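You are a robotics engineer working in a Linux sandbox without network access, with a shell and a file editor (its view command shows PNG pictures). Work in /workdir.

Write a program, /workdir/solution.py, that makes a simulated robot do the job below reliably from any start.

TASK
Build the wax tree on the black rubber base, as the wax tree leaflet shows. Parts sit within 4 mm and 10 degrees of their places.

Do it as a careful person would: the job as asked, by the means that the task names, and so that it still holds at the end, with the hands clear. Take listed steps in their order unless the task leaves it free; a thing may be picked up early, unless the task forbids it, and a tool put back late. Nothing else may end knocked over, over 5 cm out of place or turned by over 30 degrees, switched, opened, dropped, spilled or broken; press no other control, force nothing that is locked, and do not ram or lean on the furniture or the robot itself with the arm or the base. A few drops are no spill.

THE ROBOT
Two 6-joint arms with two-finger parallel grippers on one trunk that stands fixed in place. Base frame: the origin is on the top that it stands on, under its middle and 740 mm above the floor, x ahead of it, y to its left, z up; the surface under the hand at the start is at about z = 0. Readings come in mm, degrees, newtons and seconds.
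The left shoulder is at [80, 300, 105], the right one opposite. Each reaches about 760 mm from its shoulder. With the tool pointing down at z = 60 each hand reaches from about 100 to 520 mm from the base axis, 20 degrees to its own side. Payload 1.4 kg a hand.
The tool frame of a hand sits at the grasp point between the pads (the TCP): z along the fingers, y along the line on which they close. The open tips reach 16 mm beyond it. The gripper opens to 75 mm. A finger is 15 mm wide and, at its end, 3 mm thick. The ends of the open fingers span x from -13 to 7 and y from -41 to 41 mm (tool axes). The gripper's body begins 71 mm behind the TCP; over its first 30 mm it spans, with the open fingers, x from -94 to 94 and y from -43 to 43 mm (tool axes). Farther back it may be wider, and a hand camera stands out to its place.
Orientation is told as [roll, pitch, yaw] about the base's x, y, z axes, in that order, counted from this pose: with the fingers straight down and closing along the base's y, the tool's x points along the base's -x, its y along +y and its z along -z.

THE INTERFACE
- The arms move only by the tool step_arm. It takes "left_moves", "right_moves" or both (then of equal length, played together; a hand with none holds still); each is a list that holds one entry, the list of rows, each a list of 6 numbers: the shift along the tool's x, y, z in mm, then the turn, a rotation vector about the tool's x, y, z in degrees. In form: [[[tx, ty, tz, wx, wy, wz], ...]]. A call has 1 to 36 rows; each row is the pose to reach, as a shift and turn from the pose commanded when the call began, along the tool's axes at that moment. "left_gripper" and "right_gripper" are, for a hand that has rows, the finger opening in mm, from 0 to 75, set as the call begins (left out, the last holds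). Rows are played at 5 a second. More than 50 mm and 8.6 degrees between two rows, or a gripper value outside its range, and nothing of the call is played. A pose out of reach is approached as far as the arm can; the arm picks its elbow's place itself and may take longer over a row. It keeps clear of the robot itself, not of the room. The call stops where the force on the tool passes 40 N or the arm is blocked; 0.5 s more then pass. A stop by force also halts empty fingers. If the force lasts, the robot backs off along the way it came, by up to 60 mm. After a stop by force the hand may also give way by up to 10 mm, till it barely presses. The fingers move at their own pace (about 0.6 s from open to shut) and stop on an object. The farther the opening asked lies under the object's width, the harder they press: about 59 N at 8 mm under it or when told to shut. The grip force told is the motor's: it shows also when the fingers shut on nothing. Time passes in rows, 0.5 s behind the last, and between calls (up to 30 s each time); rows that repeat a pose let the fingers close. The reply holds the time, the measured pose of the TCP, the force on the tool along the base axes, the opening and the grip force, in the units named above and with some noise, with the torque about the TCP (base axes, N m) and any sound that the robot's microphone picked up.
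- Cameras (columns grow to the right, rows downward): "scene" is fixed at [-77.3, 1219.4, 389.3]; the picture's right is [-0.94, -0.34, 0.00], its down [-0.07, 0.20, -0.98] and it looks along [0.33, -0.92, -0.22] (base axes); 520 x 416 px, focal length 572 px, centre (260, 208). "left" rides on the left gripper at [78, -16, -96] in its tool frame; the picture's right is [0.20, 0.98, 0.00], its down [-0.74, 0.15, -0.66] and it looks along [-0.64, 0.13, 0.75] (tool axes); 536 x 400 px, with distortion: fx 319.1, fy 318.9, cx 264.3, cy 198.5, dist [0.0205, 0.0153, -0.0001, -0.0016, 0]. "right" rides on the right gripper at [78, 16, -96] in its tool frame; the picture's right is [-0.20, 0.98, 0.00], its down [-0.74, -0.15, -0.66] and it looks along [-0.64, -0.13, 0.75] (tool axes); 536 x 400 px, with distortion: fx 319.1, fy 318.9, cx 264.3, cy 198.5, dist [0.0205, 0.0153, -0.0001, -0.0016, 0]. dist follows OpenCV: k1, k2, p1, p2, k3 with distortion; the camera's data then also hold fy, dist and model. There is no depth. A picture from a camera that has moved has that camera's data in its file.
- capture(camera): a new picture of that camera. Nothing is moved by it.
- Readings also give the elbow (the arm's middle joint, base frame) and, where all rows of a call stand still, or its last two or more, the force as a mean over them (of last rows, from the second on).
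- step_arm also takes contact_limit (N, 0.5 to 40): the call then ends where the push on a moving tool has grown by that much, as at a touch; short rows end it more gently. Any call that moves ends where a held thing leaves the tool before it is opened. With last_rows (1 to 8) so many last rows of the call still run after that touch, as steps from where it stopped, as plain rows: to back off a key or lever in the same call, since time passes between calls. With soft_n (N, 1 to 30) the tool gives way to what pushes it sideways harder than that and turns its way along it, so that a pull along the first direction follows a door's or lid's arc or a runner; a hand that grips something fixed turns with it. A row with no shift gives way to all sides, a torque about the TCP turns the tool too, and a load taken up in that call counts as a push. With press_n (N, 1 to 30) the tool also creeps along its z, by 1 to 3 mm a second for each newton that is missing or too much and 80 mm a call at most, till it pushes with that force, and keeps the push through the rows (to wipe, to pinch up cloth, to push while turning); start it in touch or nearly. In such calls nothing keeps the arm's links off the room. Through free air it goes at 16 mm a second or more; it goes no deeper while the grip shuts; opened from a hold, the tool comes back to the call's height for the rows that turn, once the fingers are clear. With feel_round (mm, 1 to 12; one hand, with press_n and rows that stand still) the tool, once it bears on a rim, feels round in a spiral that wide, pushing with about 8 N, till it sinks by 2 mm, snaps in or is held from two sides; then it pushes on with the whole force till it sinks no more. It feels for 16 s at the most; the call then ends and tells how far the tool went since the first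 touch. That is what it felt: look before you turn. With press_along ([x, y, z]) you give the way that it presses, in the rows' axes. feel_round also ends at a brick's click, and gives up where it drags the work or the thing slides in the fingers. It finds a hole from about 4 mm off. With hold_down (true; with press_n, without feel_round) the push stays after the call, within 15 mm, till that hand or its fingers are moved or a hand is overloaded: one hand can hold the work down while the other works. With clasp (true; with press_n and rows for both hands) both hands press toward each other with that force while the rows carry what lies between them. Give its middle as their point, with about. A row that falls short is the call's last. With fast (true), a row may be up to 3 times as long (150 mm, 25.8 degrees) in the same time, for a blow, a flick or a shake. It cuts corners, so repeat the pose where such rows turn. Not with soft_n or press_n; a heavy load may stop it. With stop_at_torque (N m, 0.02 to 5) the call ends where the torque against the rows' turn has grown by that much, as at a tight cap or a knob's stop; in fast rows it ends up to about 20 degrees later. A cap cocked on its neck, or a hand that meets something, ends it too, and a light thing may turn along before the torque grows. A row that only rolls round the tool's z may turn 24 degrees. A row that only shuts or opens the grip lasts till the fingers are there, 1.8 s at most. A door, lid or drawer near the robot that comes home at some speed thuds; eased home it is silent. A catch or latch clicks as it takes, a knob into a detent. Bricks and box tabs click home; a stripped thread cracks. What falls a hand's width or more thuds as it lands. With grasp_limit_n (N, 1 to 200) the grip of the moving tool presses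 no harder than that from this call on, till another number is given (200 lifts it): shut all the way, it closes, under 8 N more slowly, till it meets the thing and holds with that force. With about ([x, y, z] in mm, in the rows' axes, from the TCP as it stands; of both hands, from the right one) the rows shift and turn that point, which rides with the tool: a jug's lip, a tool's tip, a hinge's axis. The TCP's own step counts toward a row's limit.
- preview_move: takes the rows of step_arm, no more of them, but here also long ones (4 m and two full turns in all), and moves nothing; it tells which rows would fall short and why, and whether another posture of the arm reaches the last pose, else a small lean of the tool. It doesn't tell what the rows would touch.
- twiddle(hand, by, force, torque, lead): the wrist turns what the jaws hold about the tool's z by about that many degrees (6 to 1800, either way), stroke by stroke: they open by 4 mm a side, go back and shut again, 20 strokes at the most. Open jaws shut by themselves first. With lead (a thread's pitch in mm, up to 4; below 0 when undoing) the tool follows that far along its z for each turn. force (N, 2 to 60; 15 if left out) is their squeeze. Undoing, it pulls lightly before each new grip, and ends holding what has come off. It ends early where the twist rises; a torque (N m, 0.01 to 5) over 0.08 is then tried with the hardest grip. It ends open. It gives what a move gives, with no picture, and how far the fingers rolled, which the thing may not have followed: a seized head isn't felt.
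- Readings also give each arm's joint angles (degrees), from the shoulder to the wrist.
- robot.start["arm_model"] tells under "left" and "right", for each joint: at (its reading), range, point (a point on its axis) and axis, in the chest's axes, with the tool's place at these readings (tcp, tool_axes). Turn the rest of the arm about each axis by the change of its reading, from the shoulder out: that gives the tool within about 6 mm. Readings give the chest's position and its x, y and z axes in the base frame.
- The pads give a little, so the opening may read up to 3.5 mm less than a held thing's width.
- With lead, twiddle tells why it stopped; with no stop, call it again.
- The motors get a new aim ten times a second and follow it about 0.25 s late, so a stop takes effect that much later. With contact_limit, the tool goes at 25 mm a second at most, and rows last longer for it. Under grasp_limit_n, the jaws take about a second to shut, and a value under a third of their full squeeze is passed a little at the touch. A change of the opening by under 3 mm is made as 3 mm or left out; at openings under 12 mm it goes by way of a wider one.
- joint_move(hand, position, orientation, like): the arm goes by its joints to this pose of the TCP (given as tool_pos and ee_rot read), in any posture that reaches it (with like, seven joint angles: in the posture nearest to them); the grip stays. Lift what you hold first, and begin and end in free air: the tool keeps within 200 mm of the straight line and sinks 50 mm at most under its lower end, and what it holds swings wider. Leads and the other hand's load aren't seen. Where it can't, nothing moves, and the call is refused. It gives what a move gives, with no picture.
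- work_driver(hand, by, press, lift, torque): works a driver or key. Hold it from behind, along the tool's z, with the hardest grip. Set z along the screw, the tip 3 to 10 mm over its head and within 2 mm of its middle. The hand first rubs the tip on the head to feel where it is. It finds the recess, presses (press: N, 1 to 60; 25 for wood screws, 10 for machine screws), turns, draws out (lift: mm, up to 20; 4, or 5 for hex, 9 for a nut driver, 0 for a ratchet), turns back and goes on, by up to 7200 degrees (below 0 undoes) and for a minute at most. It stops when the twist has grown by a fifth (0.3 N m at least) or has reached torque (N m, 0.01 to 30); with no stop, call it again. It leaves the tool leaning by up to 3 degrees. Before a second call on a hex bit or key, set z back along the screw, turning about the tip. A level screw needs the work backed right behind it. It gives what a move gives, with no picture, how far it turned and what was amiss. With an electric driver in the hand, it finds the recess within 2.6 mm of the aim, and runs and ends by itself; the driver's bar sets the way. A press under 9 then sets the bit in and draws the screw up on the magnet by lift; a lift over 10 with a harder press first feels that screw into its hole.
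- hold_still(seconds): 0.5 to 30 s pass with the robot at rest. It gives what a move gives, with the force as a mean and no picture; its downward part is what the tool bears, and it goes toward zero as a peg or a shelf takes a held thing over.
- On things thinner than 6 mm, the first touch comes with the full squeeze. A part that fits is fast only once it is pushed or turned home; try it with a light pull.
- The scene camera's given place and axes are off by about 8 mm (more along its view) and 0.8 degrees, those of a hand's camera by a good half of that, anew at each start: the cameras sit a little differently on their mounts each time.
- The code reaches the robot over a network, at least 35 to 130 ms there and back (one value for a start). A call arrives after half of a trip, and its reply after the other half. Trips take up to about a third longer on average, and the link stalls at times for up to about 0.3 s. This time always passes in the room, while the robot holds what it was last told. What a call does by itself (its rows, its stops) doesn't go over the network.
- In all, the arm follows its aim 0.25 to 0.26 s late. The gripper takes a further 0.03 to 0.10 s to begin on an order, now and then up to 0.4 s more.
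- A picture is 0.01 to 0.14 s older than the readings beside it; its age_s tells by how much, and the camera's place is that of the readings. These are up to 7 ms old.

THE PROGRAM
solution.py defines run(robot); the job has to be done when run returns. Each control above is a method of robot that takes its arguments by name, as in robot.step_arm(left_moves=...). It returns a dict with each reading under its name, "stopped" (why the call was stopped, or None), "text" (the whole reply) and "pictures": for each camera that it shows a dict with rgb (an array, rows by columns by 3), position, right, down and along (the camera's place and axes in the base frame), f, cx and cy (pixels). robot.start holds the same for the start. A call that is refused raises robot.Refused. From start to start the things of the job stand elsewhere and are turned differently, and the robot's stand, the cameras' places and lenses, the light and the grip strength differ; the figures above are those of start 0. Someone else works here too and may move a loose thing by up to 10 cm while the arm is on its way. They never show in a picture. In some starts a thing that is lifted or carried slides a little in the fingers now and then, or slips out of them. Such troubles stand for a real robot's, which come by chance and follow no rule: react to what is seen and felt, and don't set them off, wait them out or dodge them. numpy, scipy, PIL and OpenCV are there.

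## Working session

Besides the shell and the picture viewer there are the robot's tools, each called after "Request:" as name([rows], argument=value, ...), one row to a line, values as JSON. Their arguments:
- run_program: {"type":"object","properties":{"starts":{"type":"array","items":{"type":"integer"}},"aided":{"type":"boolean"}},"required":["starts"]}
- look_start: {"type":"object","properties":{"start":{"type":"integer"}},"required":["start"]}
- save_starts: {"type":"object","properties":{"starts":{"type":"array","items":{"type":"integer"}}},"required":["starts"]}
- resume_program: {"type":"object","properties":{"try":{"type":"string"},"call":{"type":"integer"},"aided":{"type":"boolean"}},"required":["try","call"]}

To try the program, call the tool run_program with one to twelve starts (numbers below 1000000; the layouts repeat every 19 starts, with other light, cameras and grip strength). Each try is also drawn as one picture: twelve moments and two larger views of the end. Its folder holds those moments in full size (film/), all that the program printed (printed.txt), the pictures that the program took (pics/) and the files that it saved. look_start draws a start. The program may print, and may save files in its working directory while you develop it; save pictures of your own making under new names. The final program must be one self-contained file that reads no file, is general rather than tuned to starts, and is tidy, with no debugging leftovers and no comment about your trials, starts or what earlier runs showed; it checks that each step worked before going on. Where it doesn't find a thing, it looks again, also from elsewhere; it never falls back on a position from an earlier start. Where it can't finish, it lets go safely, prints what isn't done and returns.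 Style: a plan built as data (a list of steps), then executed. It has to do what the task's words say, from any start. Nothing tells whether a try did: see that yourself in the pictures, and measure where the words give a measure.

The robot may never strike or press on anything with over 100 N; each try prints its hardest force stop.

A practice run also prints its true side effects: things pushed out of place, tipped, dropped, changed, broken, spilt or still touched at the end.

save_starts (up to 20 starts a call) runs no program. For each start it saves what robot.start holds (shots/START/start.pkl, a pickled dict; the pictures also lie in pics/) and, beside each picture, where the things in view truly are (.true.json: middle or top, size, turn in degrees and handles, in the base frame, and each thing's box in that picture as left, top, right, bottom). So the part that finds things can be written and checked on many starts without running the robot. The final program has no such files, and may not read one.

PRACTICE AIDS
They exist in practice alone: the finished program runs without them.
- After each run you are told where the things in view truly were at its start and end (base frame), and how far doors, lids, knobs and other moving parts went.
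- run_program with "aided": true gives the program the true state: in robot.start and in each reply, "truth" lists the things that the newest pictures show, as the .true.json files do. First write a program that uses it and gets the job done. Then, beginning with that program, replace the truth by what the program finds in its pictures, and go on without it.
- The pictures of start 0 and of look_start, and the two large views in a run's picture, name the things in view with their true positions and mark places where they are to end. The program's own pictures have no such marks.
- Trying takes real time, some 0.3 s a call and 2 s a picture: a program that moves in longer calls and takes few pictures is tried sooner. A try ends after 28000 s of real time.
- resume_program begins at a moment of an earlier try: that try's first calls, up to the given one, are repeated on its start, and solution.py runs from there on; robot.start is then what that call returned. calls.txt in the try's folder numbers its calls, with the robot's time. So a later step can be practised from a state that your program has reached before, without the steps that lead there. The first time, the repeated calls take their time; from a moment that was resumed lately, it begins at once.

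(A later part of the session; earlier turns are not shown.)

```bash
cd /workdir; ls runs/051_start98 | head -30; ls runs/051_start98/ck_1015.pkl runs/051_start107/ck_1033.pkl runs/051_start109/ck_854.pkl; cat src/h_pilot.py
```

```text
calls.txt
ck_1015.pkl
ck_1045.pkl
ck_1075.pkl
ck_1102.pkl
ck_1130.pkl
ck_1161.pkl
ck_1190.pkl
ck_1223.pkl
ck_1252.pkl
ck_1282.pkl
ck_1311.pkl
ck_1340.pkl
ck_1369.pkl
ck_1400.pkl
ck_1430.pkl
ck_1461.pkl
ck_148.pkl
ck_1506.pkl
ck_1553.pkl
ck_1580.pkl
ck_1619.pkl
ck_1681.pkl
ck_1723.pkl
ck_1748.pkl
ck_1777.pkl
ck_1806.pkl
ck_1851.pkl
ck_186.pkl
ck_1923.pkl
runs/051_start107/ck_1033.pkl
runs/051_start109/ck_854.pkl
runs/051_start98/ck_1015.pkl
# ---------------------------------------------------------------- getting about

def posture(reach, height, yaw, tilt):
    return inverse(shift(reach * X) @ grasp_pose(height, yaw, tilt))


def view_postures():
    ahead = np.array([posture(*choice) for choice in grid(range(130, 560, 60), range(70, 330, 50), (-50, -25, 0, 25, 50),
                                                           range(-20, 71, 15))])
    ahead = ahead[leeway(ahead) > 4]
    swings = np.random.default_rng(0).uniform(0, 20, len(ahead))
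    return np.vstack([ahead + np.outer(swings + first, SWING) for first in range(-120, 120, 20)])


TUCKED, ALOFT, VIEWS = posture(150, 180, 0, 14), posture(300, 340, 0, 55), view_postures()
PARKED = np.vstack([TUCKED + np.outer([0, 30, 60, 90], SWING), posture(300, 200, 0, 20) + 80 * SWING])  # for the left arm
MAST = np.array([(-0.25 * z, 0, z, 65) for z in range(20, 500, 60)])
COLUMNS = np.array([(x, y, z, 66) for x, y, _ in FEET.values() for z in (20, 60, 100)])
LINK_BALLS = np.array([(*np.maximum(1 - np.abs(np.arange(4) - at), 0), radius) for at, radius in  # as blends of the joints' places
                       [(0.6, 50), (0.8, 50), (1, 70), (1.2, 65), (1.4, 55), (1.6, 50), (1.8, 47), (2, 47), (2.5, 45), (3, 45)]])
HAND_BALLS = np.array([(85, 0, -100, 40), (35, 0, -110, 40), (-45, 0, -130, 55), (-85, 0, -166, 50)]
                      + [(x, side * y, z, r) for side in (-1, 1)
                         for x, y, z, r in [(-5, 38, -2, 32), (-20, 35, -45, 54), (-60, 30, -75, 55)]])
HAND_WIRE, FINGER_WIRES = HAND.wire(30), {side: shape.wire(14) for side, shape in FINGERS.items()}
TABLE = grid(range(0, 620, 40), range(-480, 740, 40), [20])


def hand_wire(opening):
    return np.vstack([HAND_WIRE] + [wire + side * opening / 2 * Y for side, wire in FINGER_WIRES.items()])


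class Pilot(World):
    """Moves the arms clear of all things, and points their cameras."""

    LEAFLET_FOOT = 460  # till the leaflet is found, it is taken to stand right behind the parts and all across the table
    OTHER_JOB = (300, 450)  # tall things may stand this far ahead, and this far to the right of the base
    MOST_VIEWS = 45

    def __init__(self, robot):
        super().__init__(robot)
        self.dice = np.random.default_rng(0)

    @staticmethod
    def arm_balls(arm, joints=None):
        joints = arm.joints if joints is None else joints
        links = LINK_BALLS[:, :4] @ carry(arm.foot.place(), forward(joints)[1])
        return np.r_[np.c_[links, LINK_BALLS[:, 4]], np.c_[carry(arm.poses(joints), HAND_BALLS[:, :3]), HAND_BALLS[:, 3]]]

    def obstacles(self, skipped=()):
        return np.vstack([MAST, COLUMNS] + [thing.balls() for thing in self.things if thing not in skipped])

    def load_balls(self, arm):
        balls = np.vstack([np.zeros((0, 4))] + [thing.balls() for thing in self.load(arm)])
        return np.c_[carry(inv(arm.tool.place()), balls[:, :3]), balls[:, 3]]

    def clearance(self, arm, joints, opening, balls, load=True):
        """For each posture, the distance of hand, load and forearm from the nearest of some balls; 60 at the most."""
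        local = carry(inv(arm.poses(joints)), balls[:, :3])
        near = (np.abs(local - [-8, 0, -75]) - balls[:, 3:] < [172, 130, 185]).all(-1)
        points, gaps = local[near], np.full(near.shape, np.inf)
        folded = np.c_[points[:, 0], np.abs(points[:, 1]) - opening / 2, points[:, 2]]
        from_fingers = np.maximum(FINGERS[1].distance(folded), norm(np.maximum(folded * [1, -1, 1] - [6.4, 0, 15], 0), axis=1))
        gaps[near] = np.min([from_fingers, HAND.distance(points)]
                            + [norm(points - ball[:3], axis=1) - ball[3] for ball in self.load_balls(arm) if load], axis=0)
        knots = carry(arm.foot.place(), forward(joints)[1])
        for ball in LINK_BALLS:
            gaps = np.minimum(gaps, cdist(ball[:4] @ knots, balls[:, :3]) - ball[4])
        return np.minimum((gaps - balls[:, 3]).min(1), 60)

    def corners(self, arm, joints, opening, load=True):
        balls = [ball[:3] + ball[3] * np.r_[np.eye(3), -np.eye(3)] for ball in self.load_balls(arm) if load]
        return carry(arm.poses(joints), np.vstack([hand_wire(opening)] + balls))

    def room(self, corners):
        """How far hands are from the leaflet, from where the next job may be, and from the robot's back."""
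        x, y, z = np.moveaxis(corners, -1, 0)
        leaflet = (corners - self.LEAFLET_FOOT * X) @ SHEET[:3, 2]
        for found in self.loose('leaflet')[-1:]:
            leaflet = LEAFLET.distance(carry(inv(found.pose), corners.reshape(-1, 3))).reshape(x.shape)
        base = max([thing.pose[1, 3] for thing in self.loose('base')], default=FEET['left'][1])
        other_job = np.maximum(self.OTHER_JOB[0] - x, y - base + self.OTHER_JOB[1])
        return np.minimum(np.minimum(leaflet, other_job), x + 120).min(-1)

    def route(self, arm, goal, opening, balls):
        """The postures through which the way to a goal is short and clear, and many postures along that way."""
        ends = np.array([arm.joints, goal])
        stops = [*ends, *arm.trail[-6:], *(TUCKED + np.outer(self.dice.uniform(0, 30) + np.arange(-105, 90, 30), SWING))]
        for joints in *ends, ends.mean(0):
            stops += [joints + share * (toward - joints) * (1 - SWING) for toward in (ALOFT, TUCKED) for share in (0.2, 0.5, 1)]
            stops += [raised(joints, 40), raised(joints, 100), joints + 20 * SWING, joints - 20 * SWING, joints - 15 * SHOULDER]
        stops = np.array(stops)
        counts = 2 + (norm((stops[:, None] - stops) * [1, 1, 1, 0.7, 0.5, 0.3], axis=-1) / 2).astype(int)

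        def margins(way):
            corners = self.corners(arm, way, opening)
            return np.c_[self.clearance(arm, way, opening, balls), corners[..., 2].min(1) - Ground.CLUTTER - 6,
                         self.room(corners), 4 * leeway(way)]

        def risk(way):
            left = margins(way)
            return np.inf if (left < least).any() else (np.maximum(28 - left[:, :3], 0) ** 2).sum() / 15

        costs, ways, least = counts + 5.0, {}, np.minimum(margins(ends).min(0), 12) - 4
        while True:
            before, legs, last = dijkstra(costs, indices=0, return_predecessors=True)[1], [], 1
            if before[last] < 0:
                raise Trouble(f'the {arm.side} arm has no free way')
            while last:
                legs.insert(0, (before[last], last))
                last = before[last]
            if all(leg in ways for leg in legs):
                return [stops[last] for _, last in legs], np.vstack([ways[leg] for leg in legs])
            for leg in set(legs) - set(ways):
                ways[leg] = np.linspace(*stops[list(leg)], counts[leg])
                costs[leg] += risk(ways[leg])

    def drive(self, arm, goal, opening=None):
        """Takes an arm to a posture, round the things and the other arm."""
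        balls = np.r_[self.obstacles(self.load(arm)), self.arm_balls(arm.mate)]
        for joints in self.route(arm, goal, max(arm.opening, opening or 0), balls)[0]:
            arm.trail.append(arm.joints)
            arm.glide(joints, opening)

    def travel(self, arm, goal, opening=None):
        """Takes an arm to a posture; the other arm folds up and swings aside first if it is in the way."""
        other, width = arm.mate, max(arm.opening, opening or 0)
        way = np.vstack([self.route(arm, goal, width, self.obstacles(self.load(arm)))[1], raised(goal, -50)])

        def gap(joints):
            return min(self.clearance(arm, way, width, self.arm_balls(other, joints)).min(), 50)

        if gap(other.joints) < 50:
            self.drive(other, max(PARKED * np.where(SWING, np.sign(other.stand[1, 3]), 1), key=gap))
        self.drive(arm, goal, opening)

    @staticmethod
    def in_sight(arm, views, points, radius):
        """For each posture and point: whether a ball there is in plain view past the open fingers, and the way to it."""
        cameras, lens = arm.poses(views) @ arm.camera.pose, arm.lens
        back = inv(arm.camera.pose)
        hand = [Solid('black', shape, back @ shift(side * 37.5 * Y)) for side, shape in FINGERS.items()]
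        free = cv2.distanceTransform(np.pad(1 - lens.paint(hand + [Solid('black', PALM, back)]), 1), cv2.DIST_L2, 3)
        seen = carry(inv(cameras).astype(np.float32), points.astype(np.float32))
        pixels = seen[..., :2] / np.maximum(seen[..., 2:], 1) * lens.focal + lens.centre + 1
        column, row = np.moveaxis(np.clip(pixels, 0, lens.size + 1).astype(int), -1, 0)
        return free[row, column] * seen[..., 2] > radius * lens.focal[0], points - cameras[:, None, :3, 3]

    def coverage(self, arm, views, things):
        """How well, from 0 to 1, each posture shows each spot of the table, and each of some things from a new side."""
        plain, ways = self.in_sight(arm, views, np.vstack([TABLE] + [thing.middle() for thing in things]), 22)
        far = norm(ways, axis=-1)
        shares = plain * np.clip((420 - far) / 130, 0, 1) * np.clip(-2.5 * ways[..., 2] / far - 0.8, 0, 1)
        for i, thing in enumerate(things, len(TABLE)):
            for before in thing.misses + thing.sights * (not thing.checked) if self.oriented(arm) else self.bearings:
                shares[:, i] *= ways[:, i] @ before < (Thing.APART - 0.02) * far[:, i]
        return shares

    def best_view(self, arm, views, merits, balls):
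        """The posture of the highest merit that is well clear of all things and has a way to it, and that merit."""
        for batch in np.array_split(np.argsort(-merits)[:1500], 15):
            corners = self.corners(arm, views[batch], 75)
            clear = (self.clearance(arm, views[batch], 75, balls) > 40) & (self.room(corners) > 25)
            for i in batch[clear & (corners[..., 2].min(1) > 85) & (merits[batch] > 0)][:1]:
                with suppress(Trouble):
                    self.route(arm, views[i], 75, balls)
                    return merits[i], views[i]
        return 0, None

    def survey(self, found, views=MOST_VIEWS):
        """Looks over the table till `found()` holds and no thing is in doubt; first where things were lost or are known to be."""
        fresh = np.ones(len(TABLE))
        for _ in range(views):
            doubtful = [thing for thing in self.things if (thing.misses or not thing.checked) and len(thing.misses) < 3
                        and not isinstance(thing.parent, Tool) and not any(below.misses for below in thing.stack()[1:])]
            if found() and not any(thing.proven for thing in doubtful) and all(map(self.oriented, self.arms)):
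                break
            landmarks = [thing for thing in self.things if thing.proven and not thing.kind.foot]
            anchors = self.losses or [thing.middle() for thing in self.things if thing.proven] or [self.arms[0].tool.place()[:3, 3]]
            away = norm((TABLE[:, None] - anchors)[..., :2], axis=-1).min(1)
            weights = np.r_[fresh * (0.02 + 1 / (1 + (away / 130) ** 4)) * (not found()), [3 + 12 * thing.proven for thing in doubtful]]
            options = []
            for arm in self.arms if self.loose('base') else self.arms[:1]:
                stride = norm((VIEWS - arm.joints) * [1, 1, 1, 0.5, 0.5, 0.3], axis=1)
                some = (stride > 12) & (self.dice.random(len(VIEWS)) < 0.33)
                if self.oriented(arm):
                    merits = self.coverage(arm, VIEWS[some], doubtful) @ weights * (0.3 if arm.held else 1)
                else:
                    merits = self.coverage(arm, VIEWS[some], landmarks)[:, len(TABLE):].sum(1) * 30
                balls = np.r_[self.obstacles(self.load(arm)), self.arm_balls(arm.mate, TUCKED)]
                options.append((*self.best_view(arm, VIEWS[some], merits / (1 + (stride[some] / 70) ** 2), balls), arm))
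            merit, view, arm = max(options, key=lambda option: option[0])
            if not merit:
                break
            self.travel(arm, view, None if arm.held else 75)
            covered = self.coverage(arm, arm.joints[None], doubtful)[0] * self.oriented(arm)
            verdicts, eye = self.look(arm, explore=True), arm.camera.place()[:3, 3]
            fresh *= 1 - 0.8 * covered[:len(TABLE)]
            for thing in itertools.compress(doubtful, covered[len(TABLE):] > 0.5):
                if thing.parent:  # it may be hidden by the rest of the tree
                    thing.note(thing.misses or thing.sights, eye)
                elif thing not in verdicts:
                    self.judge(thing, False, eye)
        for thing in [thing for thing in self.things if not thing.proven]:
            self.forget(thing)

    def watch(self, arm, point, goal):
        """Brings the other camera to where it sees a point from the side while an arm works there; gives its arm or none."""
        other = arm.mate
        views = np.vstack([other.joints, VIEWS])
        plain, ways = (a[:, 0] for a in self.in_sight(other, views, point[None], 42))
        far, sight = norm(ways, axis=1), unit(point - (arm.poses(goal) @ arm.camera.pose)[:3, 3])
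        merits = plain * norm(np.cross(unit(ways), sight), axis=1) ** 2 / np.maximum(far, 220)
        solids = [solid._replace(pose=arm.poses(goal) @ inv(arm.tool.place()) @ solid.pose) for solid in arm.solids()]
        solids += [Solid('', thing.kind.shape, thing.place()) for thing in self.things if thing is not arm.held]
        for spot in point, point + 12 * Z:
            hidden = np.zeros(plain.sum(), bool)
            for _, shape, pose in solids:
                hidden |= np.isfinite(shape.hit(carry(inv(pose), spot), -unit(ways[plain]) @ pose[:3, :3]))
            merits[plain] *= 1 - 0.5 * hidden
        merits /= 1 + norm(views - other.joints, axis=1) ** 0.5 / 25
        balls = np.r_[self.obstacles(), self.arm_balls(arm), self.arm_balls(arm, goal)]
        merit, view = self.best_view(other, views, merits, balls)
        if merit and norm(view - other.joints) > 0:
            self.drive(other, view, 75)
        return [other] if merit else []
```

Request:
resume_program(try="051_start98", call=1015, aided=true)

```text
start 98: the program ran to its end; ended at 1776 s after 178 calls; force stops 0; side effects: none; picture: runs/055_start98/film.png
truly, at the start (base frame, mm): rubber sprue base middle [374.0, -38.0, 13.0], turned -166.0 degrees; wax sprue button middle [156.0, -22.0, 21.0], turned -140.0 degrees; wax runner wheel middle [168.0, 272.0, 29.0], turned -138.0 degrees; wax ring pattern middle [209.0, -282.0, 24.0], turned -82.0 degrees; wax ring pattern middle [254.0, -275.0, 24.0], turned -82.0 degrees; wax ring pattern middle [300.0, -269.0, 24.0], turned -82.0 degrees; wax ring pattern middle [345.0, -262.0, 24.0], turned -82.0 degrees; wax ring pattern middle [391.0, -255.0, 24.0], turned -82.0 degrees; wax runner wheel middle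 [371.0, 263.0, 29.0], turned 75.0 degrees; wax crescent pattern middle [201.0, -233.0, 20.0], turned -82.0 degrees; wax crescent pattern middle [247.0, -226.0, 20.0], turned -82.0 degrees; wax crescent pattern middle [292.0, -219.0, 20.0], turned -82.0 degrees; wax crescent pattern middle [338.0, -212.0, 20.0], turned -82.0 degrees; wax crescent pattern middle [383.0, -206.0, 20.0], turned -82.0 degrees; wax runner wheel middle [535.0, 275.0, 29.0], turned -109.0 degrees; wax drop pattern middle [169.0, 88.0, 24.0], turned -92.0 degrees
truly, at the end (base frame, mm): rubber sprue base middle [375.0, -43.0, 13.0], turned -165.0 degrees; wax sprue button middle [375.0, -44.0, 28.0], turned 138.0 degrees; wax runner wheel middle [376.0, -42.0, 158.0], turned 165.0 degrees; wax ring pattern middle [349.0, -26.0, 60.0], turned -118.0 degrees; wax ring pattern middle [407.0, -40.0, 60.0], turned 91.0 degrees; wax ring pattern middle [369.0, -74.0, 11.0], turned -18.0 degrees; wax ring pattern middle [381.0, -12.0, 60.0], turned -15.0 degrees; wax ring pattern middle [352.0, -62.0, 60.0], turned -53.0 degrees; wax runner wheel middle [378.0, -44.0, 66.0], turned 95.0 degrees; wax crescent pattern middle [351.0, -26.0, 102.0], turned -123.0 degrees; wax crescent pattern middle [407.0, -44.0, 102.0], turned -89.0 degrees; wax crescent pattern middle [351.0, -62.0, 102.0], turned 125.0 degrees; wax crescent pattern middle [386.0, -15.0, 102.0], turned 161.0 degrees; wax crescent pattern middle [386.0, -73.0, 102.0], turned -165.0 degrees; wax runner wheel middle [376.0, -41.0, 112.0], turned 163.0 degrees; wax drop pattern middle [172.0, 88.0, 24.0], turned -92.0 degrees
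```

Request:
resume_program(try="051_start107", call=1033, aided=true)

```text
start 107: the program ran to its end; ended at 1452 s after 77 calls; force stops 0; side effects: none; picture: runs/056_start107/film.png
truly, at the start (base frame, mm): rubber sprue base middle [343.0, -28.0, 13.0], turned -34.0 degrees; wax sprue button middle [463.0, -49.0, 21.0], turned 102.0 degrees; wax runner wheel middle [80.0, 148.0, 29.0], turned 94.0 degrees; wax ring pattern middle [215.0, -285.0, 24.0], turned -66.0 degrees; wax ring pattern middle [257.0, -266.0, 24.0], turned -66.0 degrees; wax ring pattern middle [299.0, -247.0, 24.0], turned -66.0 degrees; wax ring pattern middle [341.0, -228.0, 24.0], turned -66.0 degrees; wax ring pattern middle [383.0, -209.0, 24.0], turned -66.0 degrees; wax runner wheel middle [323.0, 281.0, 29.0], turned 12.0 degrees; wax crescent pattern middle [195.0, -239.0, 20.0], turned -66.0 degrees; wax crescent pattern middle [237.0, -220.0, 20.0], turned -66.0 degrees; wax crescent pattern middle [278.0, -201.0, 20.0], turned -66.0 degrees; wax crescent pattern middle [320.0, -182.0, 20.0], turned -66.0 degrees; wax crescent pattern middle [362.0, -163.0, 20.0], turned -66.0 degrees; wax runner wheel middle [580.0, 247.0, 29.0], turned -88.0 degrees; wax drop pattern middle [227.0, 138.0, 24.0], turned -87.0 degrees
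truly, at the end (base frame, mm): rubber sprue base middle [343.0, -28.0, 13.0], turned -34.0 degrees; wax sprue button middle [343.0, -28.0, 28.0], turned 123.0 degrees; wax runner wheel middle [344.0, -31.0, 158.0], turned 26.0 degrees; wax ring pattern middle [315.0, -15.0, 60.0], turned -116.0 degrees; wax ring pattern middle [348.0, 3.0, 60.0], turned -11.0 degrees; wax ring pattern middle [374.0, -23.0, 60.0], turned 97.0 degrees; wax ring pattern middle [321.0, -51.0, 60.0], turned 130.0 degrees; wax ring pattern middle [358.0, -55.0, 60.0], turned 26.0 degrees; wax runner wheel middle [341.0, -30.0, 66.0], turned -46.0 degrees; wax crescent pattern middle [315.0, -13.0, 102.0], turned -118.0 degrees; wax crescent pattern middle [373.0, -23.0, 102.0], turned 99.0 degrees; wax crescent pattern middle [320.0, -49.0, 102.0], turned 134.0 degrees; wax crescent pattern middle [348.0, 3.0, 102.0], turned -11.0 degrees; wax crescent pattern middle [356.0, -56.0, 102.0], turned -152.0 degrees; wax runner wheel middle [340.0, -26.0, 112.0], turned -118.0 degrees; wax drop pattern middle [356.0, -56.0, 151.0], turned -154.0 degrees
```

Request:
resume_program(try="051_start109", call=854, aided=true)

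```text
start 109: the program ran to its end; ended at 1417 s after 237 calls; force stops 0; side effects: none; picture: runs/057_start109/film.png
truly, at the start (base frame, mm): rubber sprue base middle [392.0, 84.0, 13.0], turned 64.0 degrees; wax sprue button middle [443.0, 400.0, 21.0], turned 79.0 degrees; wax runner wheel middle [219.0, 320.0, 29.0], turned -69.0 degrees; wax ring pattern middle [268.0, -118.0, 24.0], turned -84.0 degrees; wax ring pattern middle [314.0, -113.0, 24.0], turned -84.0 degrees; wax ring pattern middle [360.0, -109.0, 24.0], turned -84.0 degrees; wax ring pattern middle [405.0, -104.0, 24.0], turned -84.0 degrees; wax runner wheel middle [345.0, 308.0, 29.0], turned 171.0 degrees; wax crescent pattern middle [263.0, -68.0, 20.0], turned -84.0 degrees; wax crescent pattern middle [309.0, -64.0, 20.0], turned -84.0 degrees; wax crescent pattern middle [354.0, -59.0, 20.0], turned -84.0 degrees; wax crescent pattern middle [400.0, -54.0, 20.0], turned -84.0 degrees; wax runner wheel middle [511.0, 370.0, 29.0], turned 71.0 degrees; wax drop pattern middle [258.0, 200.0, 24.0], turned -90.0 degrees; wax drop pattern middle [304.0, 200.0, 24.0], turned -90.0 degrees; wax drop pattern middle [350.0, 200.0, 24.0], turned -90.0 degrees
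truly, at the end (base frame, mm): rubber sprue base middle [392.0, 85.0, 13.0], turned 64.0 degrees; wax sprue button middle [392.0, 85.0, 28.0], turned 38.0 degrees; wax runner wheel middle [392.0, 88.0, 112.0], turned 170.0 degrees; wax ring pattern middle [422.0, 90.0, 60.0], turned -82.0 degrees; wax ring pattern middle [370.0, 63.0, 60.0], turned -44.0 degrees; wax ring pattern middle [397.0, 115.0, 60.0], turned -14.0 degrees; wax ring pattern middle [364.0, 99.0, 60.0], turned -115.0 degrees; wax ring pattern middle [406.0, 58.0, 60.0], turned -151.0 degrees; wax runner wheel middle [395.0, 85.0, 66.0], turned 99.0 degrees; wax crescent pattern middle [369.0, 63.0, 102.0], turned 139.0 degrees; wax crescent pattern middle [364.0, 100.0, 102.0], turned -121.0 degrees; wax crescent pattern middle [422.0, 90.0, 102.0], turned -82.0 degrees; wax crescent pattern middle [405.0, 58.0, 102.0], turned -153.0 degrees; wax crescent pattern middle [397.0, 116.0, 102.0], turned 170.0 degrees; wax runner wheel middle [393.0, 82.0, 158.0], turned 28.0 degrees; wax drop pattern middle [365.0, 97.0, 151.0], turned -106.0 degrees
```

```bash
cd /workdir; ls runs | tail -4; for r in 055_start98 056_start107 057_start109; do echo == $r; grep -v '^\s*$' runs/$r/printed.txt | cut -c1-200 | head -60; done
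```

```text
054_start99
055_start98
056_start107
057_start109
== 055_start98
CWD /workdir/runs/055_start98
CHECKPOINT 1015
TREE bu +0/0 | wh -2/0 | ri -4/0 -1/1 +1/0 -2/0 | wh -2/0 | cr +2/0 -1/0 -1/7 +0/0 -1/0 | wh +0/0 | dr -0/2
   !! SWEEP 1015 drop(341.3,28.8,-0.1 y-116 l71.2 e2 m0) (35, 'left', array([332.,  61.,  19.]), array([403.,  42.,  19.]), 28) 0.7 s
   !! 1016 ["left joints allow a turn about the tool's z of: [140.0, -100.0]"]
      glide left [-34.   9. 110.  34. -15. -14.] err [ 0.01 -0.09  0.53 -0.09 -0.17 -0.13] [329.  63.  65.] F [-0.9  0.7 -0.7]
1017 t1446.2 look l wh0.93/90/2 dr1.00/53/1 wh0.94/89/2 cr0.98/51/5 ri0.99/90/0 cr0.94/18/5 ri0.98/51/2 cr0.95/19/1 ri0.92/36/1 ri0.95/22/2
      glide left [-34.  13. 118.  22. -15. -14.] err [ 0.07 -0.45 -0.32 -0.19 -1.23 -0.31] [332.  56.  25.] F [ 0.1 -0.4  2.2]
1019 t1449.0 look l 1.00/85/433 dr1.00/85/25 st0.83/29/7 ba1.00/77/2 wh0.98/90/1 drMISS ri0.98/86/2 ri0.90/30/6 ri0.86/36/2
      glide left [-31.  27.  98.  29. -16. -11.] err [-0.06 -0.66  0.28  1.28 -0.42 -0.14] [396.  44.  21.] F [-0.4  0.4  1.3]
      glide left [-31.  23.  90.  42. -16. -12.] err [-0.04 -0.09  0.3  -0.22 -0.12  0.04] [395.  43.  75.] F [ 0.9 -0.3 -0.2]
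      glide left [  0. -28. 110.  84.   0.   0.] err [ 0.16 -0.19  0.2  -0.19 -0.    0.22] [192. 300. 186.] F [-0.1 -1.  -0.5]
   !! 1023 ["right joints allow a turn about the tool's z of: [120.0, -120.0]"]
      glide right [47.  9. 81. 79.  0.  0.] err [-0.12  0.09  0.03 -0.04  0.12 -0.3 ] [257. -65. 178.] F [-0.3 -0.3 -0.6]
1024 t1462.0 look r wh0.97/118/1 wh0.91/58/2 wh0.86/58/4 ba0.93/84/1 cr1.00/48/1 st0.87/47/1 cr0.92/39/2 ri0.94/65/4 ri0.91/35/1 1.00/17/202 dr1.00/17/8 0.95/20/105 dr0.95/20/7 0.92/26/0 NEW ['drop(35
      glide right [52.  8. 94. 71. -7. 48.] err [ 0.1   0.03  0.02  0.12 -0.03 -0.01] [225. -39. 128.] F [0.  0.  1.1]
1026 t1466.0 look r wh0.71/75/2 wh0.80/65/7 ba1.00/81/1 st0.92/71/2 cr0.98/44/2 cr0.92/38/2 ri0.96/70/3 dr1.00/28/6 ri1.00/59/1 cr1.00/28/1 dr0.96/28/1 ri0.88/34/5 cr0.88/24/3
      glide right [ -0. -28. 110.  84.   0.   0.] err [-0.11 -0.17  0.2   0.08  0.12 -0.06] [ 205. -297.  191.] F [-0.9 -0.4 -0.4]
      glide left [-28.   8.  94.  71.  -7.  48.] err [ 0.01  0.11 -0.19  0.1  -0.01 -0.12] [327. 177. 128.] F [-1.1 -0.3 -0.6]
1029 t1474.9 look l ba0.99/68/1 wh0.92/53/1 dr0.95/22/1 dr0.83/24/10 ri1.00/67/1 ri0.97/33/1 ri0.97/33/0 0.95/21/0 NEW ['drop(351.5,20.1,0.3 y147 l89.9 e1 m0)']
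      glide right [ 20.  -8. 112.  80.  -3. -39.] err [ 0.01  0.07  0.18 -0.08 -0.06  0.02] [ 243. -265.  127.] F [-0.9 -1.  -0.6]
1031 t1479.4 look r ba1.00/37/1
      glide left [-27.   9.  81.  80.   4. -24.] err [-0.14  0.46 -0.52  0.16 -0.05 -0.05] [321. 160. 177.] F [ 1.2 -1.   0.5]
1033 t1484.3 look l ba1.00/27/0 ri1.00/20/1
      glide right [19.  8. 94. 69. -4. 24.] err [ 0.08  0.06 -0.08 -0.12 -0.06  0.14] [ 346. -187.  131.] F [0.1 0.2 0.4]
1035 t1488.8 look r wh0.90/40/1 ba0.77/39/2 ri0.95/19/3 le1.00/78/2
      glide right [ 38.  -5. 109.  80.   2.  19.] err [ 0.03  0.06 -0.24  0.23 -0.14 -0.03] [ 189. -160.  128.] F [-0.1 -0.2 -0.2]
1037 t1492.4 look r ba1.00/36/1 st0.96/47/2 ri1.00/29/2 dr1.00/18/1
      glide left [-34.   9.  83.  65. -11.  25.] err [0.01 0.06 0.22 0.11 0.08 0.02] [345.  96. 171.] F [ 1.  -0.2  0.8]
1039 t1497.2 look l wh0.96/81/1 wh0.94/51/1 wh0.88/57/1 ba1.00/77/0 cr0.93/40/3 dr1.00/32/2 ri0.91/56/1 ri0.83/46/0 cr0.86/28/1 ri0.92/25/1 0.90/40/0 NEW ['drop(351.1,22.2,0.8 y148 l87.5 e1 m0)']
      glide right [ -0. -28. 110.  84.   0.   0.] err [ 0.1  -0.08  0.68  0.29 -0.38  0.1 ] [ 203. -298.  188.] F [-0.5  0.4  0.4]
      glide left [-50.   8.  94.  68.   0.   0.] err [-0.1   0.38 -0.03 -0.03  0.    0.11] [249.  74. 124.] F [ 1.5  0.  -0.5]
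1042 t1502.9 look l wh0.98/51/1 wh0.85/71/2 ba0.99/76/1 dr1.00/32/3 st0.95/62/3 dr1.00/30/1 cr0.90/20/1 ri0.96/67/2 ri1.00/36/2 ri1.00/29/1 dr0.76/41/5
CHECKPOINT 1042
TREE bu +0/0 | wh -1/0 | ri -4/0 -1/0 +1/0 -2/0 | wh -2/0 | cr +2/0 -1/0 -1/7 +0/0 -1/0 | wh +0/0 | dr -0/2
choose cost 81 relay 3.0 s
PICK 1042 left drop(351.0,22.6,1.7 y145 l88.9 e2 m0) width 18.634700693848117 tilt -68
      glide left [-36.  14.  99.  42. -21.  43.] err [ 0.03 -0.08 -0.02 -0.03  0.03  0.05] [363.  53.  82.] F [ 0.8 -0.4  1.2]
1044 t1512.4 look l wh1.00/48/2 wh0.97/68/1 st0.90/60/1 cr0.91/43/3 ri0.99/92/2 dr0.83/59/7 ri0.96/24/2 cr1.00/36/2 ri1.00/48/1
      glide left [-36.  12. 111.  28. -19.  41.] err [-0.    0.25 -0.18  0.32  0.09 -0.19] [360.  54.  48.] F [ 1.  -0.2  0.3]
1046 t1514.3 look l dr0.98/43/4 ba0.98/86/1 wh0.96/48/4 st0.93/46/1 dr0.67/66/3 ri0.97/91/2 ri0.97/36/1
      glide left [-36.  15. 114.  22. -20.  41.] err [-0.11  0.08  0.    0.18  0.12  0.2 ] [360.  54.  19.] F [ 0.3  0.5 -0.2]
1048 t1516.1 look l dr0.95/82/3 ba1.00/54/1 wh1.00/40/3 ri0.90/42/4 ri1.00/21/1
      error [ 1.29 -0.65 -1.74 -0.25 -0.14  0.09]
      nudge [ 0.    0.47  0.   -0.32  0.    0.15] got [ 0.    0.21  0.02 -0.09  0.    0.02]
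1050 t1517.2 look l dr0.99/84/2 ba0.98/53/2 wh1.00/42/3 ri0.91/35/2 ri0.95/20/0
   !! moved 1051 rubber sprue base [375. -38.  13.] [375. -43.  13.]
      grip (0,) 0.0 3.8
      grip (np.float64(30.634700693848117),) 31.1 0.1
Trying again: the fingers did not close on the drop.
      glide left [-36.  11. 107.  33. -20.  41.] err [ 0.1   0.09  0.15 -0.27  0.    0.09] [362.  56.  67.] F [0.8 0.4 1. ]
1055 t1523.6 look l wh0.89/35/9 0.86/63/40 wh0.86/63/4 ba0.98/92/4 st0.88/50/8 cr0.77/22/15 0.86/85/71 ri0.86/85/11 ri0.95/43/5 1.00/21/25 cr1.00/21/6 0.83/54/1085 0.83/54/54 dr0.83/54/14
1057 t1524.9 look r ba1.00/34/0 wh0.94/18/3
      glide left [-53.   9.  81.  79.   0.   0.] err [ 0.02  0.16 -0.18 -0.22 -0.19  0.02] [240.  64. 176.] F [ 0.1 -0.5 -0.1]
1059 t1529.0 look l wh0.97/66/9 wh0.94/70/6 wh0.89/54/11 ba1.00/73/8 st0.98/49/5 dr1.00/24/5 dr1.00/24/8 1.00/44/174 cr1.00/44/14 0.97/31/26 cr0.97/31/10 0.95/58/142 ri0.95/58/12 cr1.00/46/3 ri0.96/27
      glide right [ 28. -16. 105.  82.  -4.  23.] err [-0.03  0.    0.08 -0.14  0.18 -0.04] [ 216. -199.  180.] F [-0.4 -0.3 -0.3]
1061 t1532.0 look r wh0.98/46/1 wh0.85/54/2 wh0.93/60/3 ba0.96/56/1 st0.93/14/6 cr0.95/38/13 cr0.90/30/5 ri0.92/59/22 ri0.97/29/2 cr0.89/18/4 dr0.65/20/7
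      glide right [ -0. -28. 110.  84.   0.   0.] err [ 0.    0.02 -0.12  0.09 -0.11  0.1 ] [ 205. -298.  192.] F [-0.5  0.5  1. ]
      glide left [-45.   8.  85.  62.   0.   0.] err [-0.02  0.18 -0.27  0.22  0.18  0.09] [313.  55. 172.] F [ 0.4 -0.4  1. ]
1064 t1537.0 look l wh0.96/114/4 wh0.95/59/2 wh0.92/61/4 ba1.00/83/2 cr1.00/51/3 cr1.00/33/3 dr1.00/35/23 ri0.87/68/1 ri1.00/38/4 cr0.77/16/2 ri0.82/34/3 dr0.92/39/3
== 056_start107
CWD /workdir/runs/056_start107
CHECKPOINT 1033
TREE bu +0/0 | wh -2/0 | ri +0/6 -1/3 -1/1 +1/7 -1/7 | wh -0/0 | cr -1/0 +1/0 +1/0 -2/0 -0/0 | wh -1/0 | dr -1/0 +3/0
choose cost 70 relay 6.3 s
PICK 1033 left drop(264.2,-23.0,2.3 y-153 l76.8 e2 m0) width 37.36195335917598 tilt 79
   !! 1034 ["left joints allow a turn about the tool's z of: [190.0, -50.0]"]
      glide left [-63.  13. 100.  57.  27. -66.] err [-0.05 -0.02 -0.12  0.05 -0.06  0.34] [256.  -6.  83.] F [ 0.1 -0.3 -0.6]
1035 t1348.2 look l wh0.89/46/1 wh0.97/63/5 cr0.98/48/4 ri0.97/67/9 ri0.89/37/6 cr0.96/24/1 ri0.96/26/2
      glide left [-63.  15. 105.  50.  27. -66.] err [ 0.12 -0.01 -0.4   0.47 -0.1  -0.28] [257.  -6.  52.] F [ 0.6 -1.2  0.1]
1037 t1350.4 look l ba1.00/106/1 wh0.86/57/4 ri1.00/61/2 ri0.93/29/1
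      glide left [-63.  17. 110.  44.  27. -66.] err [-0.02 -0.29  0.02  0.08 -0.05 -0.34] [257.  -6.  23.] F [-0.1 -0.7  0.7]
1039 t1352.6 look l ba0.91/100/0 wh0.85/40/4 ri1.00/45/2 ri1.00/19/2
      error [ 0.63 -0.78 -2.99 -0.14 -0.13 -0.11]
      nudge [ 0.    0.77  0.    0.    0.16 -1.09] got [ 0.07  0.19 -0.06  0.06  0.11 -0.72]
1041 t1354.5 look l ba0.95/101/1 wh0.86/42/5 ri0.98/44/3 ri0.82/17/1
      error [ 0.53 -0.35 -2.45 -0.01 -0.1  -0.31]
      nudge [ 0.    0.62  0.   -0.12  0.    0.  ] got [ 0.02  0.39  0.03 -0.26  0.37  0.01]
1043 t1356.5 look l ba0.88/102/1 wh0.79/42/5 ri0.97/35/2 ri0.83/20/1
      grip (0,) 35.5 29.1
1045 t1358.4 look l ba0.94/106/2 ri0.94/17/1 ri0.92/16/1
      glide left [-63.  14. 101.  56.  28. -67.] err [ 0.04 -0.29  0.51 -0.3  -0.    0.19] [258.  -4.  74.] F [-0.2  0.5 -0.2]
1047 t1361.2 look l wh0.92/37/0 wh0.97/66/3 dr*1.00/72/3 cr1.00/23/2 ri1.00/27/1 ri0.93/54/6 cr0.93/28/1 ri0.85/28/1 ri0.82/24/1
in hand [ 2.12  0.56  1.18  1.42 -7.87  0.78]
      glide left [-63.   7.  98.  57.  22. -53.] err [ 0.22 -0.37  0.45 -0.17  0.04 -0.13] [250. -11. 129.] F [-0.1  2.9 -0.8]
      glide left [-75.   8. 109.  47. -13.  36.] err [ 0.1   0.22  0.14 -0.36 -0.04  0.09] [134. -37.  64.] F [ 0.6  0.2 -0.6]
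1050 t1369.2 look l dr*1.00/70/4
      glide left [-75.  11. 116.  37. -14.  36.] err [ 0.03 -0.4   0.54 -0.3   0.22 -0.24] [133. -35.  23.] F [-0.4  0.1 -0.3]
      grip (np.float64(38.8),) 40.2 0.0
      grip (np.float64(47.5),) 47.2 0.0
      glide left [-75.   7. 107.  49. -13.  35.] err [ 0.11  0.03  0.2  -0.31 -0.    0.09] [133. -36.  76.] F [ 0.5 -0.2  0.3]
1055 t1376.5 look l drMISS
   !! 1056 ["right joints allow a turn about the tool's z of: [100.0, -100.0]"]
      glide right [-30. -28. 110.  84.   0.   0.] err [-0.17 -0.18  0.    0.25 -0.5   0.47] [ 189. -378.  190.] F [ 0.9  1.7 -1.3]
      glide left [-64. -16. 105.  82.   4. -23.] err [ 0.22 -0.06  0.12 -0.16 -0.2   0.15] [138. 118. 179.] F [-0.6  0.2 -1. ]
1058 t1384.0 look l wh0.98/41/2 wh0.90/51/1 ba1.00/56/2 wh0.75/51/2 st0.97/59/2 dr0.90/21/2 cr0.95/38/2 ri0.86/49/3 cr0.94/17/1 cr0.88/26/2 ri1.00/23/3 ri0.88/24/1 cr0.91/23/1 dr1.00/19/2 1.00/20/1 NE
      glide left [-68.   8.  94.  71.  -7.  48.] err [ 0.04 -0.03  0.04 -0.3  -0.05  0.08] [189.   7. 129.] F [-0.5  0.  -0.7]
1060 t1389.2 look l ba1.00/35/0 ri0.94/16/3 ri0.94/18/3 dr0.93/45/19~9
CHECKPOINT 1060
TREE bu -0/0 | wh -2/0 | ri +0/6 -1/3 -1/1 +1/7 -2/7 | wh -0/0 | cr -1/0 +1/0 +1/0 -2/0 -0/0 | wh -0/0 | dr -1/0 +3/0
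choose cost 44  7.0 s
PICK 1060 right drop(118.7,-28.5,2.9 y78 l81.8 e2 m0) width 17 tilt 62
      glide left [  0. -28. 110.  84.   0.   0.] err [-0.01 -0.27  0.38  0.09  0.11 -0.2 ] [213. 300. 190.] F [-0.2  0.6  0.5]
      glide right [ 51.  -3. 115.  66.  19.  48.] err [ 0.11  0.28  0.08  0.11 -0.02  0.14] [144. -60. 106.] F [0.1 0.4 0.5]
      glide right [ 51.   4. 116.  62.  23.  61.] err [ 0.04  0.32  0.15 -0.25 -0.12 -0.35] [144. -36.  83.] F [-0.2 -1.2 -0.2]
1064 t1409.0 look r dr1.00/58/6 st0.96/67/2
      glide right [ 49.   7. 122.  54.  27.  62.] err [-0.15 -0.12  0.07  0.27  0.03 -0.19] [145. -38.  53.] F [ 0.1 -0.8  0.2]
1066 t1411.0 look r dr1.00/68/5 st0.96/68/1
      glide right [ 49.  10. 126.  47.  27.  62.] err [ 0.04  0.32 -0.25  0.4  -0.05 -0.17] [144. -37.  23.] F [0.3 0.8 0.1]
1068 t1412.8 look r dr0.99/79/6 st0.93/31/2
      error [ 0.87  1.69 -1.91  0.56 -0.41 -0.05]
      nudge [ 0.    0.66 -0.   -0.43  0.    0.08] got [ 0.01  0.29  0.   -0.3  -0.    0.07]
1070 t1414.7 look r dr0.98/82/4 st0.96/28/1
      error [ 0.04  0.58 -1.32  0.53 -0.45 -0.01]
      nudge [ 0.    0.47  0.   -0.12  0.    0.  ] got [ 0.16  0.21  0.   -0.07  0.    0.04]
1072 t1415.9 look r dr0.95/83/6 st0.96/24/1
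      grip (0,) 16.0 28.6
1074 t1417.8 look r dr*0.98/60/2 st0.96/24/2
      glide right [ 49.   5. 119.  60.  27.  62.] err [-0.02 -0.03 -0.11 -0.13 -0.03 -0.1 ] [145. -36.  76.] F [-0.2  0.4  0.1]
1076 t1420.6 look r dr*0.97/60/1 st0.97/67/2
in hand [-1.22  0.09  0.36 -4.66 -0.2   7.83]
== 057_start109
CWD /workdir/runs/057_start109
CHECKPOINT 854
TREE bu +0/0 | wh +2/0 | ri +1/0 +2/0 -1/0 -5/0 +2/0 | wh -1/0 | cr -3/0 +5/6 +1/1 -1/7 +0/4 | wh +0/0
choose cost 62 relay 6.9 s
PICK 854 left drop(267.1,111.6,2.6 y-68 l72.8 e5 m0) width 25.068446025584365 tilt -66
   !! 855 ["left joints allow a turn about the tool's z of: [120.0, -130.0]"]
      glide left [-38.  -4. 117.  53.  -0.   3.] err [-0.02  0.21  0.05 -0.21  0.02 -0.2 ] [270. 136.  84.] F [-0.5  0.2  0.2]
856 t1120.2 look l wh0.86/43/1 dr1.00/41/2 dr0.89/63/15 dr0.97/35/1 ri1.00/37/3 ri1.00/35/0 dr1.00/27/2
      glide left [-32.   1. 121.  47. -10.   8.] err [ 0.08  0.19 -0.22  0.09  0.27  0.11] [274. 139.  49.] F [-0.2 -0.1 -0.2]
858 t1122.3 look l dr1.00/51/2 ba1.00/51/1 wh1.00/39/1 dr0.76/74/19 dr0.98/42/1 ri1.00/17/1 dr1.00/30/3 ri1.00/14/0
      glide left [-30.   4. 125.  41. -14.  11.] err [-0.05 -0.27 -0.36  1.5   0.46 -0.5 ] [271. 141.  21.] F [-0.8  1.8  6.6]
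860 t1124.2 look l dr0.98/58/3 ba1.00/38/0 dr0.97/40/3 dr1.00/17/4
      error [ 4.77 -5.21 -3.72 -0.77 -0.87 -0.24]
      nudge [ 0.    1.38 -0.   -1.41 -0.85  0.91] got [-0.    0.22 -0.21  0.29 -0.11  0.5 ]
862 t1126.0 look l dr1.00/58/2 ba1.00/37/0 drMISS dr0.95/41/3 dr1.00/14/3
Trying again: the drop is not where it should be.
      glide left [-30.   1. 117.  53. -14.  11.] err [ 0.1  -0.08  0.09 -0.02  0.09  0.1 ] [271. 142.  66.] F [-0.2 -0.1  0.4]
865 t1129.3 look l wh0.90/40/1 ba1.00/59/0 dr1.00/47/2 dr1.00/38/1 ri0.93/29/1 dr1.00/31/2 ri1.00/29/0 dr0.97/29/1 dr0.86/65/14
867 t1130.5 look r 
CHECKPOINT 867
TREE bu +0/0 | wh +2/0 | ri +1/0 +2/0 -1/0 -5/0 +2/0 | wh -1/0 | cr -3/0 +5/6 +1/1 -1/7 +0/4 | wh +1/0
choose cost 67 relay 6.9 s
PICK 867 left drop(266.9,111.2,2.6 y-37 l83.7 e6 m0) width 12.241066328015734 tilt -84
      glide left [-30.  -5. 116.  60. -11.   9.] err [ 0.12  0.01 -0.17 -0.23  0.02 -0.05] [262. 154.  96.] F [0.8 0.1 1.6]
      glide left [-46.   3. 113.  66.   1.  76.] err [-0.08  0.06  0.11 -0.14  0.07 -0.05] [276. 133.  78.] F [-0.7 -0.5 -0.7]
870 t1144.6 look l wh0.90/39/1 ba1.00/67/0 ri0.99/76/1 drMISS ri0.97/38/2
Trying again: the drop is not where it should be.
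872 t1145.6 look l wh0.92/38/1 ba1.00/66/0 ri0.99/75/1 ri0.97/37/1 drMISS
874 t1146.8 look r 
      glide left [-42.  -8. 112.  80.   3.  39.] err [ 0.05 -0.04 -0.05  0.1  -0.05  0.01] [223. 196. 129.] F [-1.3  0.3  0.4]
876 t1150.5 look l ba1.00/44/1 dr1.00/27/1 dr1.00/27/1 dr1.00/26/1 ri1.00/17/1 dr0.76/41/10
CHECKPOINT 876
TREE bu +0/0 | wh +2/0 | ri +1/0 +2/0 -1/0 -5/0 +2/0 | wh -1/0 | cr -3/0 +5/6 +1/1 -1/7 +0/4 | wh +1/0
choose cost 79 relay 6.7 s
PICK 876 left drop(267.0,111.1,2.5 y-36 l84.0 e6 m0) width 14.859781105976822 tilt -71
      glide left [-36.  -2. 116.  56.  -9.  39.] err [-0.02  0.11  0.08 -0.01  0.06  0.33] [274. 139.  79.] F [-0.2  0.5  1. ]
878 t1166.5 look l wh0.98/46/1 wh0.93/83/1 dr1.00/28/2 dr1.00/28/3 dr0.71/58/17 ri1.00/68/2 cr0.96/25/2 ri0.91/45/0
      glide left [-36.   1. 121.  49. -11.  41.] err [ 0.14 -0.02  0.15  0.03 -0.02  0.24] [275. 139.  46.] F [0.9 0.2 0.2]
880 t1168.6 look l dr0.98/58/3 wh0.98/58/1 ba1.00/67/1 drMISS ri1.00/35/4 ri1.00/41/2
Trying again: the drop is not where it should be.
      glide left [-35.  -2. 113.  60. -11.  41.] err [ 0.02  0.16 -0.04  0.   -0.02  0.04] [275. 138.  90.] F [-0.2 -0.6  0.2]
883 t1171.9 look l wh0.92/53/0 wh0.93/87/2 ba1.00/77/0 dr1.00/29/1 cr1.00/31/1 cr0.90/29/2 ri1.00/86/1 ri1.00/42/1 cr1.00/21/2 ri0.94/16/1 0.93/59/51 0.93/59/31 dr0.93/59/14
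885 t1173.0 look r 
CHECKPOINT 885
TREE bu +0/0 | wh +2/0 | ri +1/0 +2/0 -1/0 -5/0 +2/0 | wh -1/0 | cr -3/0 +5/6 +1/1 -1/7 +1/4 | wh +1/0
   !! SWEEP 885 drop(266.6,110.6,2.4 y-24 l89.3 e7 m0) (-23, 'left', array([266., 151.,  18.]), array([287.,  73.,  18.]), 22) 1.0 s
      glide left [-35.  -7. 113.  65.  -9.  33.] err [-0.05 -0.09 -0.05 -0.05  0.02 -0.14] [259. 151. 115.] F [ 0.9 -0.6  1. ]
      glide left [-42.  -3. 120.  55.  22. -44.] err [-0.08  0.14  0.09 -0.18  0.11  0.02] [265. 150.  67.] F [-0.2  1.1  0.5]
888 t1187.9 look l ba1.00/87/1 wh0.98/87/2 dr0.65/71/14 dr0.90/42/1 ri0.96/67/3 ri0.98/42/2 ri1.00/15/1
      glide left [-43.   1. 128.  43.  22. -44.] err [-0.02  0.19 -0.22  0.16 -0.22 -0.1 ] [266. 150.  18.] F [0.5 0.2 1.8]
890 t1190.8 look l ba0.98/58/2 dr0.94/31/4
      glide left [-50.  17. 110.  49.  23. -52.] err [ 0.07 -0.33  0.22  0.89  0.88 -0.  ] [287.  79.  19.] F [0.5 0.2 0.4]
      glide left [-50.  13. 102.  62.  24. -52.] err [ 0.12  0.31 -0.34  0.05  0.08  0.16] [288.  78.  74.] F [ 0.3 -1.   0.3]
      glide left [-50.   8.  94.  71.   7. -48.] err [ 0.21 -0.06 -0.15 -0.07  0.16 -0.08] [248.  54. 130.] F [ 1.6 -1.8  1.1]
894 t1199.4 look l wh0.97/67/3 wh0.88/64/1 ba1.00/81/1 cr0.91/43/1 cr0.88/41/4 ri0.93/54/4 ri0.97/58/1 cr0.86/21/2 0.95/22/48 cr0.95/22/7 dr0.92/26/1 ri1.00/16/1 ri1.00/18/1 dr0.92/25/1 le1.00/15/0 0.
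      glide left [-40.  -8. 112.  80.  -3. -39.] err [-0.05  0.11 -0.04  0.04  0.15  0.1 ] [177. 148. 129.] F [-1.   0.  -0.5]
896 t1202.6 look l ba1.00/33/0 dr1.00/25/1 dr1.00/24/0
      glide left [-47.  -4. 108.  80.   0.   0.] err [-0.03  0.2   0.1   0.02  0.   -0.1 ] [189. 157. 127.] F [ 0.1  0.7 -0.4]
898 t1206.5 look l wh0.86/21/2 ba1.00/37/0 dr1.00/28/1 ri1.00/20/0 dr1.00/25/0 dr1.00/22/1 dr1.00/16/1 dr0.78/40/10
CHECKPOINT 898
```

```bash
cd /workdir; for r in 055_start98 056_start107 057_start109; do echo == $r; grep -E 'TREE|Trying|SWEEP|PICK|moved|Not done|Error' runs/$r/printed.txt | cut -c1-170 | tail -40; done
```

```text
== 055_start98
TREE bu +0/0 | wh -2/0 | ri -4/0 -1/1 +1/0 -2/0 | wh -2/0 | cr +2/0 -1/0 -1/7 +0/0 -1/0 | wh +0/0 | dr -0/2
   !! SWEEP 1015 drop(341.3,28.8,-0.1 y-116 l71.2 e2 m0) (35, 'left', array([332.,  61.,  19.]), array([403.,  42.,  19.]), 28) 0.7 s
TREE bu +0/0 | wh -1/0 | ri -4/0 -1/0 +1/0 -2/0 | wh -2/0 | cr +2/0 -1/0 -1/7 +0/0 -1/0 | wh +0/0 | dr -0/2
PICK 1042 left drop(351.0,22.6,1.7 y145 l88.9 e2 m0) width 18.634700693848117 tilt -68
   !! moved 1051 rubber sprue base [375. -38.  13.] [375. -43.  13.]
Trying again: the fingers did not close on the drop.
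TREE bu -0/1 | wh -0/1 | ri -3/4 -2/5 +2/6 -3/7 | wh -2/0 | cr +3/6 -1/0 -1/7 +0/5 -1/5 | wh +0/0 | dr -0/2
PICK 1077 left drop(357.9,15.7,2.7 y170 l88.0 e4 m0) width 17.225131740596794 tilt -58
Trying again: the left arm fell short.
TREE bu -0/1 | wh +2/1 | ri -8/5 -2/6 +3/7 -4/7 | wh -5/0 | cr +2/7 -2/6 -1/7 -0/6 -1/7 | wh -2/0 | dr -5/6
   !! SWEEP 1110 drop(357.6,15.9,3.1 y169 l88.8 e5 m0) (-25, 'left', array([376.,  49.,  18.]), array([301.,  29.,  18.]), 20) 0.9 s
TREE bu -0/1 | wh +1/1 | ri -5/7 -2/6 +3/7 -4/7 | wh -5/0 | cr +2/7 -2/6 -3/8 -0/6 -1/7 | wh -2/0 | dr -5/6
PICK 1149 left drop(298.6,85.1,5.1 y89 l8.0 e21 m0) width 6 tilt 30
TREE bu -0/0 | wh +2/0 | ri -4/7 -1/6 +3/7 -4/7 | wh -5/0 | cr +2/7 -2/6 -4/8 -0/6 -1/7 | wh -2/0 | dr -6/7 +2/1
SystemError: enough
== 056_start107
TREE bu +0/0 | wh -2/0 | ri +0/6 -1/3 -1/1 +1/7 -1/7 | wh -0/0 | cr -1/0 +1/0 +1/0 -2/0 -0/0 | wh -1/0 | dr -1/0 +3/0
PICK 1033 left drop(264.2,-23.0,2.3 y-153 l76.8 e2 m0) width 37.36195335917598 tilt 79
TREE bu -0/0 | wh -2/0 | ri +0/6 -1/3 -1/1 +1/7 -2/7 | wh -0/0 | cr -1/0 +1/0 +1/0 -2/0 -0/0 | wh -0/0 | dr -1/0 +3/0
PICK 1060 right drop(118.7,-28.5,2.9 y78 l81.8 e2 m0) width 17 tilt 62
TREE bu +0/0 | wh -1/0 | ri +1/6 -1/3 -0/1 +1/8 -2/7 | wh +0/0 | cr -1/0 +1/0 +1/0 -2/0 -0/0 | wh -0/0 | dr -1/0 +2/0 -4/6
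SystemError: enough
== 057_start109
TREE bu +0/0 | wh +2/0 | ri +1/0 +2/0 -1/0 -5/0 +2/0 | wh -1/0 | cr -3/0 +5/6 +1/1 -1/7 +0/4 | wh +0/0
PICK 854 left drop(267.1,111.6,2.6 y-68 l72.8 e5 m0) width 25.068446025584365 tilt -66
Trying again: the drop is not where it should be.
TREE bu +0/0 | wh +2/0 | ri +1/0 +2/0 -1/0 -5/0 +2/0 | wh -1/0 | cr -3/0 +5/6 +1/1 -1/7 +0/4 | wh +1/0
PICK 867 left drop(266.9,111.2,2.6 y-37 l83.7 e6 m0) width 12.241066328015734 tilt -84
Trying again: the drop is not where it should be.
TREE bu +0/0 | wh +2/0 | ri +1/0 +2/0 -1/0 -5/0 +2/0 | wh -1/0 | cr -3/0 +5/6 +1/1 -1/7 +0/4 | wh +1/0
PICK 876 left drop(267.0,111.1,2.5 y-36 l84.0 e6 m0) width 14.859781105976822 tilt -71
Trying again: the drop is not where it should be.
TREE bu +0/0 | wh +2/0 | ri +1/0 +2/0 -1/0 -5/0 +2/0 | wh -1/0 | cr -3/0 +5/6 +1/1 -1/7 +1/4 | wh +1/0
   !! SWEEP 885 drop(266.6,110.6,2.4 y-24 l89.3 e7 m0) (-23, 'left', array([266., 151.,  18.]), array([287.,  73.,  18.]), 22) 1.0 s
TREE bu +0/0 | wh +2/0 | ri +1/0 +2/0 -1/0 -5/0 +2/0 | wh -1/0 | cr -3/0 +5/6 +1/1 -1/7 +0/1 | wh +1/0
PICK 898 left drop(267.0,52.9,3.5 y121 l97.3 e2 m0) width 17.485483656458484 tilt -97
TREE bu +0/0 | wh +2/0 | ri +1/0 +2/0 -1/0 -5/0 +2/0 | wh -1/0 | cr -3/0 +5/6 +1/1 -1/7 +0/1 | wh +1/0
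PICK 929 left drop(320.2,282.2,5.1 y-179 l90.6 e3 m0) width 17.872417766479316 tilt -91
TREE bu +0/0 | wh +2/0 | ri +1/0 +2/0 -1/0 -5/0 +2/0 | wh -1/0 | cr -3/0 +5/6 +1/1 -1/7 +0/1 | wh +1/0
PICK 958 left drop(321.2,280.4,2.6 y179 l88.1 e4 m0) width 17.831305697436903 tilt -88
TREE bu +0/0 | wh +2/0 | ri +1/0 +2/0 -1/0 -5/0 +2/0 | wh -1/0 | cr -3/0 +5/6 +1/1 -1/7 +0/1 | wh +1/0
PICK 987 left drop(319.9,280.7,1.6 y178 l87.7 e4 m0) width 17 tilt 64
TREE bu -0/0 | wh -3/0 | ri +1/0 +2/0 -1/0 -5/0 +2/0 | wh -1/0 | cr -3/0 +5/6 +1/0 +1/1 -0/0 | wh +1/0 | dr +10/7
SystemError: enough
```

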